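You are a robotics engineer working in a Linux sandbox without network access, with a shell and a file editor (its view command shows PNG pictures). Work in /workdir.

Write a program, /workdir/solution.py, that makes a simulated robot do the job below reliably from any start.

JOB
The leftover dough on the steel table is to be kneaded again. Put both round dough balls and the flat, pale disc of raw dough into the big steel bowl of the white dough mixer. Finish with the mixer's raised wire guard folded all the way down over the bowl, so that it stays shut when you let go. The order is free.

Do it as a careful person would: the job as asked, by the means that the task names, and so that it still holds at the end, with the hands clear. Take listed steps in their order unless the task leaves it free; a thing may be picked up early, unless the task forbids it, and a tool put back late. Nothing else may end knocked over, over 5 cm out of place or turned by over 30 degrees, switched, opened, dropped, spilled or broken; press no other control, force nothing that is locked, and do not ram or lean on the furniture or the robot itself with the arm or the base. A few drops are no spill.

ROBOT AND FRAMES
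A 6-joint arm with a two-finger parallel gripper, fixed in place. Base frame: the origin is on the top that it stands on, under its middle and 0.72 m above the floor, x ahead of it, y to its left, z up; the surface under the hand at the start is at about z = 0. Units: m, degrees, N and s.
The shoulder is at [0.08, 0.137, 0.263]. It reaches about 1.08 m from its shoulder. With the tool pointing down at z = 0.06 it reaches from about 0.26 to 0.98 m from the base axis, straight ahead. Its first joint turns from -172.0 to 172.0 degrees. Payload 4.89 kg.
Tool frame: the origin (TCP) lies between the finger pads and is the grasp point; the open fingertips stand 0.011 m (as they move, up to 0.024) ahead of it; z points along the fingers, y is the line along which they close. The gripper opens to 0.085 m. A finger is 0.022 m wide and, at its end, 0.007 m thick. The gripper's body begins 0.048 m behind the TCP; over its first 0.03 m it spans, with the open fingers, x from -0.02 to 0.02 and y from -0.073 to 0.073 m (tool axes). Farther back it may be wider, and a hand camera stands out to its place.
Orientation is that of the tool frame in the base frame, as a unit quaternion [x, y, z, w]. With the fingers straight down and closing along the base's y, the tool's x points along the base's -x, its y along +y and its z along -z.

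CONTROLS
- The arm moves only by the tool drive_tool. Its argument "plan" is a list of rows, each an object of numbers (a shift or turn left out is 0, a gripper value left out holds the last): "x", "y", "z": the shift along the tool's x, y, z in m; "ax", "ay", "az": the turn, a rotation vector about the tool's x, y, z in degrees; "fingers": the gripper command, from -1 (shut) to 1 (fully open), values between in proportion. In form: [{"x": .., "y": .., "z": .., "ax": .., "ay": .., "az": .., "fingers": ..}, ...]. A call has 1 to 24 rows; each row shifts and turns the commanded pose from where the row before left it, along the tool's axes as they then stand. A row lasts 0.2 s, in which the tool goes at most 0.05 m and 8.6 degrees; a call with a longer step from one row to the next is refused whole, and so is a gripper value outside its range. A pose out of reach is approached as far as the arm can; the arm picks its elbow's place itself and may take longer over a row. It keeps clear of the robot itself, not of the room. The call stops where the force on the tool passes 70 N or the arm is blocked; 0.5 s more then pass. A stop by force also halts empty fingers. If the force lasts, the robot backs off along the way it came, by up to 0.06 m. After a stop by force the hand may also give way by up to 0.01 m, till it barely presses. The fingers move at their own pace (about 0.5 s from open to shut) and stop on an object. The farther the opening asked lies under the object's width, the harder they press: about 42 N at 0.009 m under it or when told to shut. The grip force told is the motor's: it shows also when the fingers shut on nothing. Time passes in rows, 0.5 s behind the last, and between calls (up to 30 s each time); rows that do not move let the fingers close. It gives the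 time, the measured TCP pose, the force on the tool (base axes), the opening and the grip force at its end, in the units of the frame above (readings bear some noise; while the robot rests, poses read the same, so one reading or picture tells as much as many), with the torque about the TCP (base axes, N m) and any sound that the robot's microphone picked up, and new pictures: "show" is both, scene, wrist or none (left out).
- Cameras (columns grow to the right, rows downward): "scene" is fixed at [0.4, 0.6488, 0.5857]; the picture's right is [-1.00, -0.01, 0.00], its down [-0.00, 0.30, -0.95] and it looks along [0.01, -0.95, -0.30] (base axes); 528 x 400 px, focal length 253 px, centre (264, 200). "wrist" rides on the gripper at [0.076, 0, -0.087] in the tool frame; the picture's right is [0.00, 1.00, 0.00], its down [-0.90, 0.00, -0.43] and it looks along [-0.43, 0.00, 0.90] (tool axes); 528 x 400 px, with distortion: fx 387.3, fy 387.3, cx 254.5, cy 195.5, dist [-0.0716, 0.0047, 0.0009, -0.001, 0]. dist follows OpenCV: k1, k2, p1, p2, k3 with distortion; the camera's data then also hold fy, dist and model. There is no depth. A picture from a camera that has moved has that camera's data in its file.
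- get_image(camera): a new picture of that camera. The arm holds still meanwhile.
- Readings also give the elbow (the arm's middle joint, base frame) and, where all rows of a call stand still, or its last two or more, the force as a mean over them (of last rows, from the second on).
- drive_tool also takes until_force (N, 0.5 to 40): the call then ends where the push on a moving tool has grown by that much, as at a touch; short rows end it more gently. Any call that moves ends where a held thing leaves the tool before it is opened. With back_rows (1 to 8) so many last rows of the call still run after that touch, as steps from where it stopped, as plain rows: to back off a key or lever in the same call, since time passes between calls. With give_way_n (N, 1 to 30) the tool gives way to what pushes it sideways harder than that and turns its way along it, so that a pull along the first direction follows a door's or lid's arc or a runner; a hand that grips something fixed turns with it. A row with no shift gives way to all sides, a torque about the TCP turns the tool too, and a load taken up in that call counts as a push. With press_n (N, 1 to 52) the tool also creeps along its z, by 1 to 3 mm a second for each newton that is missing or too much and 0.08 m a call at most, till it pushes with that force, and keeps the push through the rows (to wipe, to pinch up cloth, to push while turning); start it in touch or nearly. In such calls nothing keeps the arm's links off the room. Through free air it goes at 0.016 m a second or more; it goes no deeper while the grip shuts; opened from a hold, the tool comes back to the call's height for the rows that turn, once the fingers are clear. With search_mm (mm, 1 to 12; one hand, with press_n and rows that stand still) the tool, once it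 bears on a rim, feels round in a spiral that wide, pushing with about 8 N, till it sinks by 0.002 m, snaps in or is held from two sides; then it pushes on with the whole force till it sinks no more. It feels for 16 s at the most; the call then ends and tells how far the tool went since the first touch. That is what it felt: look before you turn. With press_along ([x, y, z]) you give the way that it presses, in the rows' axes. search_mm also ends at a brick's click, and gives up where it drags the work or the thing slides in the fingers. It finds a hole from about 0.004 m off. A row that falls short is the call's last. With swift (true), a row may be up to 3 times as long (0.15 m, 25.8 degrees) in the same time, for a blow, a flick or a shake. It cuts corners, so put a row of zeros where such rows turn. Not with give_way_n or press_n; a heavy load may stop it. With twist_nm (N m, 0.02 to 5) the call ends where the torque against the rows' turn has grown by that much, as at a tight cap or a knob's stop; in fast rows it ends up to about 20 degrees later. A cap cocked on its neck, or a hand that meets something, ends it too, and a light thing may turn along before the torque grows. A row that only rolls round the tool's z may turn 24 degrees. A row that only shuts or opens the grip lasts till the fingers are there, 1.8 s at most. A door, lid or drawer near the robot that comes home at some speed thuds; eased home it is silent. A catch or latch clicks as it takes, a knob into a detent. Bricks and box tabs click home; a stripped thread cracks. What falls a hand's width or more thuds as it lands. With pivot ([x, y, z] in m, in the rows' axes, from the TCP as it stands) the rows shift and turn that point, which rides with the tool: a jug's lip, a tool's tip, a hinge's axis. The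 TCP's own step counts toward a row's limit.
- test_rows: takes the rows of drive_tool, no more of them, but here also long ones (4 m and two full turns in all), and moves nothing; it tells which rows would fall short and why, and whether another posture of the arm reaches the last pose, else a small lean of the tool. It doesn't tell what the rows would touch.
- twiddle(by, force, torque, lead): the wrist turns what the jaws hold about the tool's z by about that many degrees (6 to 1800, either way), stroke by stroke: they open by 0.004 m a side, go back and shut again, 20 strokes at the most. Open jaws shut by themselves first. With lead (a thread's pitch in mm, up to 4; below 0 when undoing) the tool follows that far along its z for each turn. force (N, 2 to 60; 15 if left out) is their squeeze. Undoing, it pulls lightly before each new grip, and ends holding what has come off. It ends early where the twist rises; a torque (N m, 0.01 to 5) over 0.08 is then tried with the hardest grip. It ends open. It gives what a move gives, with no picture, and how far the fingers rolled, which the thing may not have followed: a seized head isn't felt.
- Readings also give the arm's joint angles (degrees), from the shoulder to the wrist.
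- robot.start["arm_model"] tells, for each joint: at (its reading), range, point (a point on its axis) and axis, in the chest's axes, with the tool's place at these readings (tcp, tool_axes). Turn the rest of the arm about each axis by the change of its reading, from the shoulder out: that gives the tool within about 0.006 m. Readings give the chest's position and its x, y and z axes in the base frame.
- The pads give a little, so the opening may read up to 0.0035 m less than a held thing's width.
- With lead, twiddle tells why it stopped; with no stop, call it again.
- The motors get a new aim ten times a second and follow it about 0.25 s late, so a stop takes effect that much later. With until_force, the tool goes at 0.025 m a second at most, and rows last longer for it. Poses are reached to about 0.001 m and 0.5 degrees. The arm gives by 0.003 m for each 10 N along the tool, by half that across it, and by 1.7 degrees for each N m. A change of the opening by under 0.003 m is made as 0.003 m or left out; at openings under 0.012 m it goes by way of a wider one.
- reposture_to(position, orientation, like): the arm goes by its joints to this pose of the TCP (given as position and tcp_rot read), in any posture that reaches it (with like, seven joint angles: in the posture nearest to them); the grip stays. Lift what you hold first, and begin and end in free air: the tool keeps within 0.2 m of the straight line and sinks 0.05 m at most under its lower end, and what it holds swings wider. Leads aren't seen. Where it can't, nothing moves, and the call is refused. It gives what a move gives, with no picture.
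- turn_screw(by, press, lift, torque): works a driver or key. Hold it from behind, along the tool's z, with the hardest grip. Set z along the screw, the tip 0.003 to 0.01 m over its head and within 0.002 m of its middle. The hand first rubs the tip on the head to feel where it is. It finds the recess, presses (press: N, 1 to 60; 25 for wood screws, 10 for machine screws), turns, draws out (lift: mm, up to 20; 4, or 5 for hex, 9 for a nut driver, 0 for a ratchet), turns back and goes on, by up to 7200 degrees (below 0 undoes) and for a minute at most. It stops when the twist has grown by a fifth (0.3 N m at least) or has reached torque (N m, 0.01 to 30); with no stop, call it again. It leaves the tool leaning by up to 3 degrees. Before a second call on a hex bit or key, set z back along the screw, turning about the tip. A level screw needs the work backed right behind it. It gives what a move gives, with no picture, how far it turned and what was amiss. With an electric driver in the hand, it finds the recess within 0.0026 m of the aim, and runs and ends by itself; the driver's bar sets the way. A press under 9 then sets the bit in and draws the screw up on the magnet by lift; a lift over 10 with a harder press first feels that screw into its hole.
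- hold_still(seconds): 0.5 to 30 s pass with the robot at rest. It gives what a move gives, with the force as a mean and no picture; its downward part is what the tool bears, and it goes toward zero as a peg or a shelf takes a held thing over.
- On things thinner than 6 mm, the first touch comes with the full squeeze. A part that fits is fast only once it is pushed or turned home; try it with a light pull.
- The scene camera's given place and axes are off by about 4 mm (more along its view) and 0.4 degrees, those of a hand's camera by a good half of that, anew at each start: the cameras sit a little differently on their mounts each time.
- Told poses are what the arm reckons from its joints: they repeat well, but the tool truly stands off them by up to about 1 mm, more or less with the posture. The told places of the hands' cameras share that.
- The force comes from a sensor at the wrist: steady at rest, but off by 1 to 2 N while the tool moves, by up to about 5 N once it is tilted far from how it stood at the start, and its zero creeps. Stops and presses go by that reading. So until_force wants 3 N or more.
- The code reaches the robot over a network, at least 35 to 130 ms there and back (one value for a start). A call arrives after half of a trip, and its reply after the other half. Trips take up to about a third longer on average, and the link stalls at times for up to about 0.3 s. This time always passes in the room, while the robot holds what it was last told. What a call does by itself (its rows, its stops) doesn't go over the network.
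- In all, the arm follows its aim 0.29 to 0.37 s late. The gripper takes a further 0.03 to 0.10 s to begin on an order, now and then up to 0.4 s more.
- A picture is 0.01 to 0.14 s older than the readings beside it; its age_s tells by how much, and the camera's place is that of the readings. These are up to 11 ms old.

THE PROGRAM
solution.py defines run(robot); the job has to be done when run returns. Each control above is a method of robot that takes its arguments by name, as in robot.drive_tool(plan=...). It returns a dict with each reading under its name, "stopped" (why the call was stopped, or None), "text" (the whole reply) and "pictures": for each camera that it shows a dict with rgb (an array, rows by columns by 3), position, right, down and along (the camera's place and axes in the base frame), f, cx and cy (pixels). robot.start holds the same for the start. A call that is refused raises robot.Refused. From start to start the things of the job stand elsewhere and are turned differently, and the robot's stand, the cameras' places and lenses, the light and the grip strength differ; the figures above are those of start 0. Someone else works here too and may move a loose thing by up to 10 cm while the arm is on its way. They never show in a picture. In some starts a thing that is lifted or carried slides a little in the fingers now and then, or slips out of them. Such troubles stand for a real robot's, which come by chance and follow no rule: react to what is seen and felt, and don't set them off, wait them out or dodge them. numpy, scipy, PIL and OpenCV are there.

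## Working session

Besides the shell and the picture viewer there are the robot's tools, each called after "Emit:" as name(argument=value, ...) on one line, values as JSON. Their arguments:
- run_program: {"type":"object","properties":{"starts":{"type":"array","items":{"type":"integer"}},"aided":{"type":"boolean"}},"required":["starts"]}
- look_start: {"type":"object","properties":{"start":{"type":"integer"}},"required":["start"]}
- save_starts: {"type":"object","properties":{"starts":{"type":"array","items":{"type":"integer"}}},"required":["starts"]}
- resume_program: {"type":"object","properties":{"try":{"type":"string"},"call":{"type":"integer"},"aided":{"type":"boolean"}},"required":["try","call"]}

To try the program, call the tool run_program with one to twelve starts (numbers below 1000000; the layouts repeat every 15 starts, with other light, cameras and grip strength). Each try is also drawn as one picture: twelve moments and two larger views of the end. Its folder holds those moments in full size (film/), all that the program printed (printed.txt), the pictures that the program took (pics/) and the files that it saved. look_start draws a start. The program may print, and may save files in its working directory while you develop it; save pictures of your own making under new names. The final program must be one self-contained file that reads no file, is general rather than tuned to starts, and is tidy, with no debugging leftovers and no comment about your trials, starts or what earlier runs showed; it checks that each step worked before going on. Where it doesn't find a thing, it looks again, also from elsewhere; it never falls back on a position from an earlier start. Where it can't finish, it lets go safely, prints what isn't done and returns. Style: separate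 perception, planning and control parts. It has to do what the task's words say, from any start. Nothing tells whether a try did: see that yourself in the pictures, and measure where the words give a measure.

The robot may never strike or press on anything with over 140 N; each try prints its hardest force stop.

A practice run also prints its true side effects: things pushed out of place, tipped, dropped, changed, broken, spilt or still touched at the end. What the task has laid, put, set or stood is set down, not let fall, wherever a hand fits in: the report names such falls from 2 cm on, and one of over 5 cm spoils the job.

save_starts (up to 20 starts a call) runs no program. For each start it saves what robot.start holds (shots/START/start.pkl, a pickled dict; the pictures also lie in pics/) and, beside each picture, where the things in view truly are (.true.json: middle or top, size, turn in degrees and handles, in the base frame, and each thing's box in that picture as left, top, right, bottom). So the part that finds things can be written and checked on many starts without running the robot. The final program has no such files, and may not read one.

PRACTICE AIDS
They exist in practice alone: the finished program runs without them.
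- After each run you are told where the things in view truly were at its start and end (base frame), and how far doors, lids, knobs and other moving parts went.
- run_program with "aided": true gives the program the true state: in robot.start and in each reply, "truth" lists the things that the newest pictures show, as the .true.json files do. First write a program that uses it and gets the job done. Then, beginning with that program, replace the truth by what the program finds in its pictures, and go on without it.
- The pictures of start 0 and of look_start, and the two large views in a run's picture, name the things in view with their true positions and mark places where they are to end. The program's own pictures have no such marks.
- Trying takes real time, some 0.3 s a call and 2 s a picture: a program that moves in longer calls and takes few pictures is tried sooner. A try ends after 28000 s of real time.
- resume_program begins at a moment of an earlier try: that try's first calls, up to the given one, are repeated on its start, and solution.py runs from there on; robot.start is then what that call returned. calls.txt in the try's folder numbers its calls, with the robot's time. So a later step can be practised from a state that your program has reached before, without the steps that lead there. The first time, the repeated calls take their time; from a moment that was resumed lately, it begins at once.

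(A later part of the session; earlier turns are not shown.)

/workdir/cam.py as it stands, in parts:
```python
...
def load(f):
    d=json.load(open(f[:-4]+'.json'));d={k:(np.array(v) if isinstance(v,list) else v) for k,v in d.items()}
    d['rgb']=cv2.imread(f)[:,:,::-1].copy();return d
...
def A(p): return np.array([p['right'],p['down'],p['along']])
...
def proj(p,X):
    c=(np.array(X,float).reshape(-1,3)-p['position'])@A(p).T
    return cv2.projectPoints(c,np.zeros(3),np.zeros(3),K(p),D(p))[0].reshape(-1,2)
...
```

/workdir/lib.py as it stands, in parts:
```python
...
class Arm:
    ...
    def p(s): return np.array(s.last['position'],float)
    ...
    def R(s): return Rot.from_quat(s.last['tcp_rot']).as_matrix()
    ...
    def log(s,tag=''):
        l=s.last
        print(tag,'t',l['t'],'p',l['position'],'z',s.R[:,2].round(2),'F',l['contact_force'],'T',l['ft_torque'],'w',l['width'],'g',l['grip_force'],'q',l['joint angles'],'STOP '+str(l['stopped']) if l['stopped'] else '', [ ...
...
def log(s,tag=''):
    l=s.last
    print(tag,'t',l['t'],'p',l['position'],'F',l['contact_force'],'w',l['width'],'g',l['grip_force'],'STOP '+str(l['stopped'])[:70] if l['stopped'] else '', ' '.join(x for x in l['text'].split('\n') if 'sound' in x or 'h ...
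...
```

View /workdir/v/a.png

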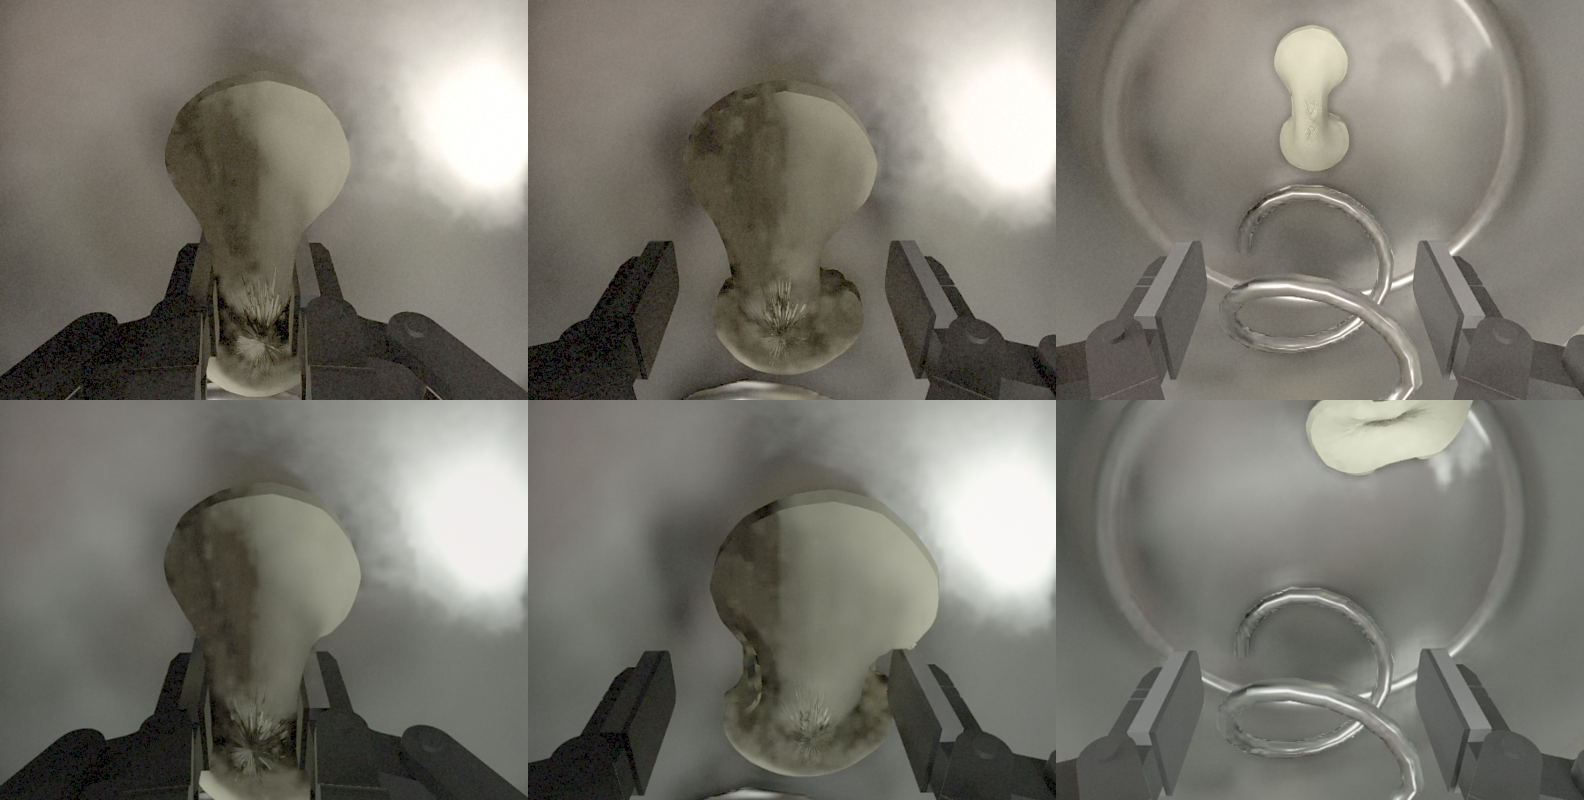

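```bash
cd /workdir; cat > calib.py <<'E'
from cam import *
from scipy.optimize import minimize
from scipy.ndimage import map_coordinates
def field(p,blur):
    g=cv2.GaussianBlur(np.log(p['rgb'].astype(np.float32).mean(2)+15),(0,0),0.8)
    gx,gy=cv2.Sobel(g,-1,1,0)/8,cv2.Sobel(g,-1,0,1)/8
    n=gx*gx+gy*gy+0.03**2
    return [cv2.GaussianBlur(m,(0,0),blur) for m in ((gx*gx-gy*gy)/n,2*gx*gy/n)]
def score(p,F,C,rad=0):
    C=C+[0.24,-0.759,0]
    c=(C-p['position'])@A(p).T
    u=proj(p,C);t=np.gradient(u,axis=0);t/=np.linalg.norm(t,axis=1)[:,None];n=np.c_[-t[:,1],t[:,0]]
    s=0
    for sg in ((-1,1) if rad else (0,)):
        w=u+n*(sg*rad*p['f']/c[:,2])[:,None]
        a,b=[map_coordinates(m,w.T[::-1],order=1) for m in F]
        s=s+((a*(n[:,0]**2-n[:,1]**2)+b*2*n[:,0]*n[:,1])*(np.hypot(c[:,0],c[:,1])<c[:,2])).mean()
    return s/(2 if rad else 1)
def G(X,deg):
    t=np.radians(deg);R=np.array([[1,0,0],[0,np.cos(t),-np.sin(t)],[0,np.sin(t),np.cos(t)]])
    return np.array(X)@R.T+[0,-0.018,0.409]
def arc(r,z,half,v0=0):
    a=np.radians(np.linspace(-half,half,60));return np.c_[r*np.sin(a),v0+r*np.cos(a),np.full(60,z)]
L=[(f'runs/010_start{s}/pics/{n}_wrist.png',134.5) for s in (0,2,3,6) for n in ('002','005')]
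L+=[(f'runs/002_start0/pics/{n:03d}_wrist.png',134.5) for n in (5,13,16)]+[(f'runs/007_start0/pics/{n:03d}_wrist.png',134.5) for n in (2,5)]
L+=[('runs/008_start0/pics/049_wrist.png',0),('runs/008_start0/pics/046_wrist.png',0),('runs/010_start3/pics/038_wrist.png',134.5),('runs/010_start6/pics/038_wrist.png',134.5)]
P=[(load(f),d) for f,d in L];Fs={b:[field(p,b) for p,_ in P] for b in (1.5,0.6)}
def fit(name,fn,x):
    x=np.array(x,float)
    for b in Fs:
        f=lambda x:-np.mean([np.mean([score(p,F,*c) for c in fn(x,d)]) for (p,d),F in zip(P,Fs[b])])
        r=minimize(f,x,method='Nelder-Mead',options=dict(initial_simplex=np.vstack([x,x+0.002*np.eye(len(x))]),xatol=2e-4,fatol=1e-3));x=r.x
    print(name,x,round(-r.fun,3));return x
line=lambda a,b:np.linspace(a,b,30)
fit('rim outer',lambda x,d:[(arc(x[0],x[1],100),0)],[0.192,0.187])
fit('rim inner',lambda x,d:[(arc(x[0],x[1],100),0)],[0.182,0.187])
fit('ring bottom',lambda x,d:[(arc(x[0],x[1],65),0)],[0.195,0.003])
fit('ring top',lambda x,d:[(arc(x[0],x[1],55),0)],[0.185,0.03])
fit('hinge low',lambda x,d:[(line([-.19,x[0],x[1]],[.19,x[0],x[1]]),0)],[-0.018,0.398])
fit('wall in',lambda x,d:[(line([s*x[0],x[1],.22],[s*x[0],x[1],.38]),0) for s in (-1,1)],[0.208,-0.025])
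fit('wall out',lambda x,d:[(line([s*x[0],x[1],.22],[s*x[0],x[1],.38]),0) for s in (-1,1)],[0.216,-0.025])
fit('band low',lambda x,d:[(G(arc(x[0],x[1],80,x[2]),d),0)],[0.206,-0.204,0])
fit('band top',lambda x,d:[(G(arc(x[0],x[1],80,x[2]),d),0)],[0.203,-0.190,0])
for k,(u0,u1) in enumerate(((0,0),(.045,.045),(.088,.088),(.126,.126),(.158,.158))):
    fit(f'wire{k}',lambda x,d:[(G(line([s*x[0],0,0],[s*x[1],np.sqrt(.202**2-x[1]**2),-.197]),d)[2:-1],0.002) for s in (-1,1)],[u0,u1])
E
python3 calib.py
```

```text
Traceback (most recent call last):
  File "/workdir/calib.py", line 27, in <module>
    P=[(load(f),d) for f,d in L];Fs={b:[field(p,b) for p,_ in P] for b in (1.5,0.6)}
        ~~~~^^^
  File "/workdir/cam.py", line 4, in load
    d=json.load(open(f[:-4]+'.json'));d={k:(np.array(v) if isinstance(v,list) else v) for k,v in d.items()}
                ~~~~^^^^^^^^^^^^^^^^
FileNotFoundError: [Errno 2] No such file or directory: 'runs/010_start0/pics/005_wrist.json'
```

Emit:
save_starts(starts=[15,16,17,18,19,20,21,22,23,24,25,26,27,28,29,30,31,32,33,34])

```text
shots/15: start.pkl, pics/000_scene.true.json, pics/000_wrist.true.json
shots/16: start.pkl, pics/000_scene.true.json, pics/000_wrist.true.json
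shots/17: start.pkl, pics/000_scene.true.json, pics/000_wrist.true.json
shots/18: start.pkl, pics/000_scene.true.json, pics/000_wrist.true.json
shots/19: start.pkl, pics/000_scene.true.json, pics/000_wrist.true.json
shots/20: start.pkl, pics/000_scene.true.json, pics/000_wrist.true.json
shots/21: start.pkl, pics/000_scene.true.json, pics/000_wrist.true.json
shots/22: start.pkl, pics/000_scene.true.json, pics/000_wrist.true.json
shots/23: start.pkl, pics/000_scene.true.json, pics/000_wrist.true.json
shots/24: start.pkl, pics/000_scene.true.json, pics/000_wrist.true.json
shots/25: start.pkl, pics/000_scene.true.json, pics/000_wrist.true.json
shots/26: start.pkl, pics/000_scene.true.json, pics/000_wrist.true.json
shots/27: start.pkl, pics/000_scene.true.json, pics/000_wrist.true.json
shots/28: start.pkl, pics/000_scene.true.json, pics/000_wrist.true.json
shots/29: start.pkl, pics/000_scene.true.json, pics/000_wrist.true.json
shots/30: start.pkl, pics/000_scene.true.json, pics/000_wrist.true.json
shots/31: start.pkl, pics/000_scene.true.json, pics/000_wrist.true.json
shots/32: start.pkl, pics/000_scene.true.json, pics/000_wrist.true.json
shots/33: start.pkl, pics/000_scene.true.json, pics/000_wrist.true.json
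shots/34: start.pkl, pics/000_scene.true.json, pics/000_wrist.true.json
```

```bash
cd /workdir; sed -i "s|^L=\[(f'runs/010_start{s}/pics/{n}_wrist.png',134.5).*|import glob\nL=[(f,134.5) for s in (0,2,3,6) for f in sorted(glob.glob(f'runs/010_start{s}/pics/*_wrist.png'))[1:3]]|" calib.py; python3 calib.py; python3 - <<'E'
import json,collections
c=collections.Counter()
for i in range(35):
    t=json.load(open(f'/workdir/shots/{i}/pics/000_scene.true.json'))['things']
    c[str([(x['name'][:7],[round(v,2) for v in x['centre']],x.get('now')) for x in t if 'centre' in x])]+=1
for k,v in c.items(): print(v,k)
E
```

```text
rim outer [0.1964 0.1951] 0.4
rim inner [0.1874 0.1882] 0.317
ring bottom [0.2    0.0186] 0.421
ring top [0.1797 0.0283] 0.402
hinge low [-0.0197  0.4088] 0.583
wall in [ 0.2127 -0.0186] 0.385
wall out [ 0.2128 -0.0185] 0.385
band low [ 0.2092 -0.208  -0.0079] 0.231
band top [ 0.2078 -0.1913 -0.002 ] 0.153
wire0 [0. 0.] 0.27
wire1 [0.0442 0.0448] 0.224
wire2 [0.087  0.0876] 0.197
wire3 [0.1259 0.1252] 0.17
wire4 [0.1578 0.1572] 0.201
26 [('masa ba', [0.33, -0.4, 0.02], None), ('masa ba', [0.36, -0.24, 0.02], None), ('raw are', [0.17, -0.37, 0.01], None), ('mixer g', [0.24, -0.75, 0.52], 134.5)]
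9 [('masa ba', [0.33, -0.35, 0.02], None), ('masa ba', [0.36, -0.19, 0.02], None), ('raw are', [0.17, -0.32, 0.01], None), ('mixer g', [0.24, -0.7, 0.52], 134.5)]
```

```bash
cd /workdir; ls; cat lib.py; cat cam.py; cat calib.py
```

```text
calib.py
cam.py
e1.py
e2.py
e3.py
e4.py
e5.py
e6.py
e7.py
e8.py
e9.py
lib.py
mk.sh
mont.py
pics
runs
shots
solution.py
start0
v
import numpy as np, cv2, pickle
from scipy.spatial.transform import Rotation as Rot
np.set_printoptions(precision=4,suppress=True,linewidth=150)
def frame(z,x):
    z=np.array(z,float);z/=np.linalg.norm(z)
    x=np.array(x,float);x-=z*(x@z);x/=np.linalg.norm(x)
    return np.column_stack([x,np.cross(z,x),z])
def down(yaw=90,pitch=0,roll=0):
    """yaw: heading of tool x (camera side); pitch>0: fingers lean away from the camera side"""
    c,s=np.cos(np.radians(yaw)),np.sin(np.radians(yaw))
    R=frame([0,0,-1],[c,s,0])
    return R@Rot.from_euler('y',-pitch,degrees=True).as_matrix()@Rot.from_euler('x',roll,degrees=True).as_matrix()
class Arm:
    def __init__(s,robot):
        s.r=robot;s.last=robot.start;s.n=0
    @property
    def p(s): return np.array(s.last['position'],float)
    @property
    def R(s): return Rot.from_quat(s.last['tcp_rot']).as_matrix()
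    @property
    def F(s): return np.array(s.last['contact_force'],float)
    def log(s,tag=''):
        l=s.last
        print(tag,'t',l['t'],'p',l['position'],'z',s.R[:,2].round(2),'F',l['contact_force'],'T',l['ft_torque'],'w',l['width'],'g',l['grip_force'],'q',l['joint angles'],'STOP '+str(l['stopped']) if l['stopped'] else '', [x for x in l['text'].split('\n') if 'sound' in x or 'heard' in x])
    def rows(s,poses,step=0.04,ang=8):
        p,R=s.p,s.R;out=[]
        for P,Q in poses:
            P=np.array(P,float)
            if Q is None: Q=R
            rv=Rot.from_matrix(R.T@Q).as_rotvec()
            n=max(1,int(np.ceil(max(np.linalg.norm(P-p)/step,np.degrees(np.linalg.norm(rv))/ang))))
            d=(P-p)/n;dR=Rot.from_rotvec(rv/n).as_matrix();a=np.degrees(rv/n)
            for i in range(n):
                t=R.T@d
                out.append(dict(x=t[0],y=t[1],z=t[2],ax=a[0],ay=a[1],az=a[2]))
                R=R@dR
            p=P
        return [{k:float(v) for k,v in r.items()} for r in out]
    def path(s,poses,step=0.04,ang=8,fingers=None,tag='',**kw):
        rows=s.rows(poses,step,ang)
        if fingers is not None: rows[0]['fingers']=float(fingers)
        for i in range(0,len(rows),24):
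            s.last=s.r.drive_tool(plan=rows[i:i+24],**kw)
            if s.last['stopped']: break
        s.log(tag)
        return s.last['stopped']
    def go(s,P,Q=None,**kw): return s.path([(P,Q)],**kw)
    def grip(s,w,tag='grip'):
        s.last=s.r.drive_tool(plan=[dict(fingers=float(np.clip(w/0.085*2-1,-1,1)))]);s.log(tag)
    def look(s,cam='wrist',name=None):
        r=s.r.get_image(camera=cam);pic=r['pictures'][cam]
        return pic
def truth(a,cam='wrist'):
    r=a.r.get_image(camera=cam)
    for t in r.get('truth',[]):
        if 'masa' in t['name'] or 'arepa' in t['name']: print('   ',t['name'],t['centre'],t.get('top_z'))
        if 'guard' in t['name']: print('   guard',t['now'])
    return r.get('truth',[])
def ext(w): return 0.0112+np.sqrt(0.057**2-(w/2-0.006)**2)-np.sqrt(0.057**2-0.0366**2)
def cmd(w): return float(np.clip(w/0.085*2-1,-1,1))
def tr(a,key='arepa',cam='wrist'):
    r=a.r.get_image(camera=cam)
    for t in r.get('truth',[]):
        if key in t['name']: print('      ',t['centre'],t.get('top_z'))
def squeeze(a,w0,w1,dw=0.005,floor=0.001,tag='sq'):
    n=int(np.ceil(abs(w0-w1)/dw));ws=np.linspace(w0,w1,n+1);z=a.p[2];rows=[]
    for w in ws[1:]:
        zz=floor+ext(w);rows.append(dict(z=float(z-zz),fingers=cmd(w)));z=zz
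    a.last=a.r.drive_tool(plan=rows);a.log(tag)
_log=Arm.log
def log(s,tag=''):
    l=s.last
    print(tag,'t',l['t'],'p',l['position'],'F',l['contact_force'],'w',l['width'],'g',l['grip_force'],'STOP '+str(l['stopped'])[:70] if l['stopped'] else '', ' '.join(x for x in l['text'].split('\n') if 'sound' in x or 'heard' in x))
Arm.log=log
import numpy as np, cv2, json
np.set_printoptions(precision=4,suppress=True,linewidth=150)
def load(f):
    d=json.load(open(f[:-4]+'.json'));d={k:(np.array(v) if isinstance(v,list) else v) for k,v in d.items()}
    d['rgb']=cv2.imread(f)[:,:,::-1].copy();return d
def K(p): return np.array([[p['f'],0,p['cx']],[0,p.get('fy',p['f']),p['cy']],[0,0,1.]])
def D(p): return np.array(p.get('dist',np.zeros(5)),float)
def A(p): return np.array([p['right'],p['down'],p['along']])
def rays(p,uv):
    n=cv2.undistortPoints(np.array(uv,float).reshape(-1,1,2),K(p),D(p)).reshape(-1,2)
    return np.c_[n,np.ones(len(n))]@A(p)
def onz(p,uv,z,ax=2):
    r=rays(p,uv);return p['position']+r*((z-p['position'][ax])/r[:,ax])[:,None]
def proj(p,X):
    c=(np.array(X,float).reshape(-1,3)-p['position'])@A(p).T
    return cv2.projectPoints(c,np.zeros(3),np.zeros(3),K(p),D(p))[0].reshape(-1,2)
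def tri(obs):
    M=np.zeros((3,3));b=np.zeros(3)
    for p,uv in obs:
        r=rays(p,[uv])[0];r/=np.linalg.norm(r);Q=np.eye(3)-np.outer(r,r);M+=Q;b+=Q@p['position']
    return np.linalg.solve(M,b)
def circ(c,r,z,n=90):
    a=np.linspace(0,2*np.pi,n);return np.c_[c[0]+r*np.cos(a),c[1]+r*np.sin(a),np.full(n,z)]
def draw(p,curves,s=2):
    m=cv2.resize(p['rgb'][:,:,::-1],None,fx=s,fy=s,interpolation=cv2.INTER_CUBIC)
    cols=[(0,0,255),(0,255,0),(255,0,0),(0,255,255),(255,0,255),(255,255,0)]
    for i,c in enumerate(curves):
        c=np.array(c,float).reshape(-1,3);d=(c-p['position'])@A(p).T
        c=c[(d[:,2]>0.02)&(np.hypot(d[:,0],d[:,1])<1.3*d[:,2])]
        if not len(c): continue
        for u in proj(p,c): cv2.circle(m,tuple(np.round((u+0.5)*s-0.5).astype(int).tolist()),1,cols[i%6],-1)
    return m
from cam import *
from scipy.optimize import minimize
from scipy.ndimage import map_coordinates
def field(p,blur):
    g=cv2.GaussianBlur(np.log(p['rgb'].astype(np.float32).mean(2)+15),(0,0),0.8)
    gx,gy=cv2.Sobel(g,-1,1,0)/8,cv2.Sobel(g,-1,0,1)/8
    n=gx*gx+gy*gy+0.03**2
    return [cv2.GaussianBlur(m,(0,0),blur) for m in ((gx*gx-gy*gy)/n,2*gx*gy/n)]
def score(p,F,C,rad=0):
    C=C+[0.24,-0.759,0]
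    c=(C-p['position'])@A(p).T
    u=proj(p,C);t=np.gradient(u,axis=0);t/=np.linalg.norm(t,axis=1)[:,None];n=np.c_[-t[:,1],t[:,0]]
    s=0
    for sg in ((-1,1) if rad else (0,)):
        w=u+n*(sg*rad*p['f']/c[:,2])[:,None]
        a,b=[map_coordinates(m,w.T[::-1],order=1) for m in F]
        s=s+((a*(n[:,0]**2-n[:,1]**2)+b*2*n[:,0]*n[:,1])*(np.hypot(c[:,0],c[:,1])<c[:,2])).mean()
    return s/(2 if rad else 1)
def G(X,deg):
    t=np.radians(deg);R=np.array([[1,0,0],[0,np.cos(t),-np.sin(t)],[0,np.sin(t),np.cos(t)]])
    return np.array(X)@R.T+[0,-0.018,0.409]
def arc(r,z,half,v0=0):
    a=np.radians(np.linspace(-half,half,60));return np.c_[r*np.sin(a),v0+r*np.cos(a),np.full(60,z)]
import glob
L=[(f,134.5) for s in (0,2,3,6) for f in sorted(glob.glob(f'runs/010_start{s}/pics/*_wrist.png'))[1:3]]
L+=[(f'runs/002_start0/pics/{n:03d}_wrist.png',134.5) for n in (5,13,16)]+[(f'runs/007_start0/pics/{n:03d}_wrist.png',134.5) for n in (2,5)]
L+=[('runs/008_start0/pics/049_wrist.png',0),('runs/008_start0/pics/046_wrist.png',0),('runs/010_start3/pics/038_wrist.png',134.5),('runs/010_start6/pics/038_wrist.png',134.5)]
P=[(load(f),d) for f,d in L];Fs={b:[field(p,b) for p,_ in P] for b in (1.5,0.6)}
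def fit(name,fn,x):
    x=np.array(x,float)
    for b in Fs:
        f=lambda x:-np.mean([np.mean([score(p,F,*c) for c in fn(x,d)]) for (p,d),F in zip(P,Fs[b])])
        r=minimize(f,x,method='Nelder-Mead',options=dict(initial_simplex=np.vstack([x,x+0.002*np.eye(len(x))]),xatol=2e-4,fatol=1e-3));x=r.x
    print(name,x,round(-r.fun,3));return x
line=lambda a,b:np.linspace(a,b,30)
fit('rim outer',lambda x,d:[(arc(x[0],x[1],100),0)],[0.192,0.187])
fit('rim inner',lambda x,d:[(arc(x[0],x[1],100),0)],[0.182,0.187])
fit('ring bottom',lambda x,d:[(arc(x[0],x[1],65),0)],[0.195,0.003])
fit('ring top',lambda x,d:[(arc(x[0],x[1],55),0)],[0.185,0.03])
fit('hinge low',lambda x,d:[(line([-.19,x[0],x[1]],[.19,x[0],x[1]]),0)],[-0.018,0.398])
fit('wall in',lambda x,d:[(line([s*x[0],x[1],.22],[s*x[0],x[1],.38]),0) for s in (-1,1)],[0.208,-0.025])
fit('wall out',lambda x,d:[(line([s*x[0],x[1],.22],[s*x[0],x[1],.38]),0) for s in (-1,1)],[0.216,-0.025])
fit('band low',lambda x,d:[(G(arc(x[0],x[1],80,x[2]),d),0)],[0.206,-0.204,0])
fit('band top',lambda x,d:[(G(arc(x[0],x[1],80,x[2]),d),0)],[0.203,-0.190,0])
for k,(u0,u1) in enumerate(((0,0),(.045,.045),(.088,.088),(.126,.126),(.158,.158))):
    fit(f'wire{k}',lambda x,d:[(G(line([s*x[0],0,0],[s*x[1],np.sqrt(.202**2-x[1]**2),-.197]),d)[2:-1],0.002) for s in (-1,1)],[u0,u1])
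```

```bash
cd /workdir; cat e8.py; echo ------; cat e9.py; cat mont.py; ls runs; ls runs/010_start0 runs/010_start0/pics; cat shots/0/pics/*scene.true.json; nproc
```

```text
PV=np.array([0.24,-0.777,0.409])
def arc(r,deg,dx=0): 
    t=np.radians(deg);return PV+[dx,r*np.sin(t),r*np.cos(t)]
def g(a):
    r=a.r.get_image(camera='wrist')
    print('    guard',[t['now'] for t in r['truth'] if 'guard' in t['name']],a.last['joint angles'],a.last['ft_torque'])
def ori(p): 
    p=np.radians(p);return frame([0,-np.sin(p),-np.cos(p)],[-1,0,0])
def pose(th,back=0,side=0):
    R=ori(40+40*th/135)
    up=R[:,1]*np.sign(R[2,1])
    return arc(0.283,th,0.0225)-R[:,2]*back+up*side,R
def run(robot):
    a=Arm(robot)
    a.path([([0.26,-0.35,0.60],ori(10)),([0.26,-0.60,0.72],ori(40)),pose(0.4,0.07)],step=0.05,fingers=cmd(0.03));g(a)
    a.go(*pose(0.4,0.0),step=0.01);g(a)
    for lo,hi in ((0,10),(10,30),(30,60),(60,90),(90,120)):
        a.path([pose(t) for t in np.linspace(lo,hi,1+(hi-lo)//4)[1:]]);g(a)
    a.look('scene')
    a.path([pose(t,0.012*(t-120)/15,0.006*(t-120)/15) for t in (123,126,129,131)]);g(a)
    a.path([pose(t,0.012,0.006) for t in (132,133,134,135)]);g(a)
    a.go(*pose(135,0.03,0.006),step=0.005);g(a)
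    a.go(*pose(135,0.10,0.006),step=0.02);g(a)
------
def where(a,key='arepa'):
    r=a.r.get_image(camera='wrist')
    return [np.array(t['centre']) for t in r['truth'] if key in t['name']][0]
def run(robot):
    a=Arm(robot);v={252.7:1,255.8:2,250.6:3,212.3:4}[round(robot.start['pictures']['scene']['f'],1)]
    print('variant',v)
    R=down(90,0)
    a.go([0.24,-0.30,0.50],down(90,30),step=0.05);a.look()
    a.go([0.24,-0.35,0.60],down(90,55),step=0.05);a.look()
    a.go([0.24,-0.36,0.45],down(90,-15),step=0.05);a.look()
    a.go([0.17,-0.37,0.10],R,step=0.05)
    c=where(a);x,y=c[:2]
    Q=R@Rot.from_euler('x',6,degrees=True).as_matrix()
    s=-np.sign(Q[2,1])
    def tcp(w,xa):
        tip=Q@np.array([0,s*w/2,ext(w)])
        return np.array([xa,y,0.002])-tip
    xa=x+s*0.053
    a.go(tcp(0.085,xa)+[0,0,0.02],Q,step=0.02);a.go(tcp(0.085,xa),Q,step=0.005)
    rows=[];p=a.p
    for w in np.linspace(0.085,0.052,7)[1:]:
        P=tcp(w,xa-s*(0.085-w));d=Q.T@(P-p);p=P;rows.append(dict(x=d[0],y=d[1],z=d[2],fingers=cmd(w)))
    a.last=robot.drive_tool(plan=rows);a.log('notch')
    a.grip(0.062)
    a.go(a.p+[0,0,0.025],step=0.01)
    a.go([x-s*0.015,y,0.1],R,step=0.03,fingers=1);tr(a)
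    a.go([x-s*0.016,y,0.035],R,step=0.03)
    a.go([x-s*0.016,y,0.0127],R,step=0.005);tr(a)
    w={1:0.032,2:0.022,3:0.032,4:0.026}[v]
    squeeze(a,0.085,w);tr(a)
    if v<3:
        a.go(a.p+[0,0,0.06],step=0.01);tr(a)
        for i in range(4):
            a.last=robot.hold_still(seconds=4);a.log();tr(a)
        return
    p=a.p
    rows=a.rows([(p+[0,0,0.02],R)],step=0.01)
    rows=a.rows([(p+[0,0,0.01],R),(p+[0,0,0.03],R),([p[0],p[1]-0.08,0.26],R),([0.24,-0.68,0.27],down(90,8))],step=0.04)
    if v==3:
        rows[3]['fingers']=cmd(w-0.004);rows[8]['fingers']=cmd(w-0.008);rows[13]['fingers']=cmd(w-0.012)
    a.last=robot.drive_tool(plan=rows);a.log('carry');tr(a)
    a.go([0.24,-0.695,0.10],step=0.04);tr(a)
    a.go([0.24,-0.70,0.036+0.024+0.004],step=0.01);tr(a)
    a.grip(0.07);tr(a)
    a.path([([0.24,-0.695,0.12],None),([0.24,-0.68,0.27],None)]);tr(a)
    a.go([0.24,-0.62,0.36],down(90,0),fingers=1);tr(a)
import sys,glob,cv2,numpy as np,os
def mont(files,out,cols=3,s=1.0):
    ims=[]
    for f in files:
        m=cv2.imread(f)
        if m.shape[:2]!=(400,528): m=cv2.resize(m,(528,400),interpolation=cv2.INTER_AREA)
        if s!=1: m=cv2.resize(m,None,fx=s,fy=s,interpolation=cv2.INTER_AREA if s<1 else cv2.INTER_CUBIC)
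        cv2.putText(m,os.path.basename(f)[:-4],(3,14),0,0.45,(0,255,255),1);ims.append(m)
    while len(ims)%cols: ims.append(ims[0]*0)
    cv2.imwrite(out,np.vstack([np.hstack(ims[i:i+cols]) for i in range(0,len(ims),cols)]))
if __name__=='__main__':
    mont(sys.argv[4:],sys.argv[1],int(sys.argv[2]),float(sys.argv[3]))
002_start0
003_start0
004_start0
005_start0
006_start0
006_start2
006_start3
006_start6
007_start0
008_start0
009_start0
010_start0
010_start2
010_start3
010_start6
runs/010_start0:
calls.txt
film
film.png
pics
printed.txt
solution.py

runs/010_start0/pics:
000_scene.json
000_scene.png
000_wrist.json
000_wrist.png
002_wrist.json
002_wrist.png
004_wrist.json
004_wrist.png
007_wrist.json
007_wrist.png
010_wrist.json
010_wrist.png
018_wrist.json
018_wrist.png
022_wrist.json
022_wrist.png
025_wrist.json
025_wrist.png
027_wrist.json
027_wrist.png
030_wrist.json
030_wrist.png
032_wrist.json
032_wrist.png
035_wrist.json
035_wrist.png
037_wrist.json
037_wrist.png
{"time_s": 0.0, "things": [{"name": "masa ball", "centre": [0.326, -0.402, 0.022], "corners": [[0.35, -0.411, 0.025], [0.337, -0.376, 0.022], [0.3, -0.39, 0.02], [0.313, -0.427, 0.019]], "top_z": 0.046, "box": [276, 245, 288, 257]}, {"name": "masa ball", "centre": [0.359, -0.242, 0.02], "corners": [[0.381, -0.259, 0.021], [0.382, -0.224, 0.019], [0.339, -0.223, 0.018], [0.341, -0.263, 0.019]], "top_z": 0.043, "box": [269, 264, 283, 277]}, {"name": "raw arepa", "centre": [0.17, -0.369, 0.007], "corners": [[0.213, -0.347, 0.006], [0.159, -0.322, 0.006], [0.122, -0.385, 0.006], [0.192, -0.415, 0.006]], "top_z": 0.014, "box": [306, 252, 328, 264]}, {"name": "mixer guard", "centre": [0.237, -0.752, 0.518], "handles": [[0.24, -0.775, 0.693]], "moves": "turns", "axis": [1.0, 0.0, 0.0], "pivot": [0.24, -0.777,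 0.409], "now": 134.5, "shut_open": [0.0, 134.0], "box": [256, 101, 342, 159]}]}2
```

```bash
cd /workdir; python3 mont.py v/a.png 3 1.0 runs/010_start0/pics/000_scene.png runs/010_start0/pics/00{2,4,7}_wrist.png runs/010_start0/pics/010_wrist.png runs/010_start3/pics/038_wrist.png; python3 mont.py v/b.png 4 0.75 shots/{0..15}/pics/*scene.png
```

```text
(no output)
```

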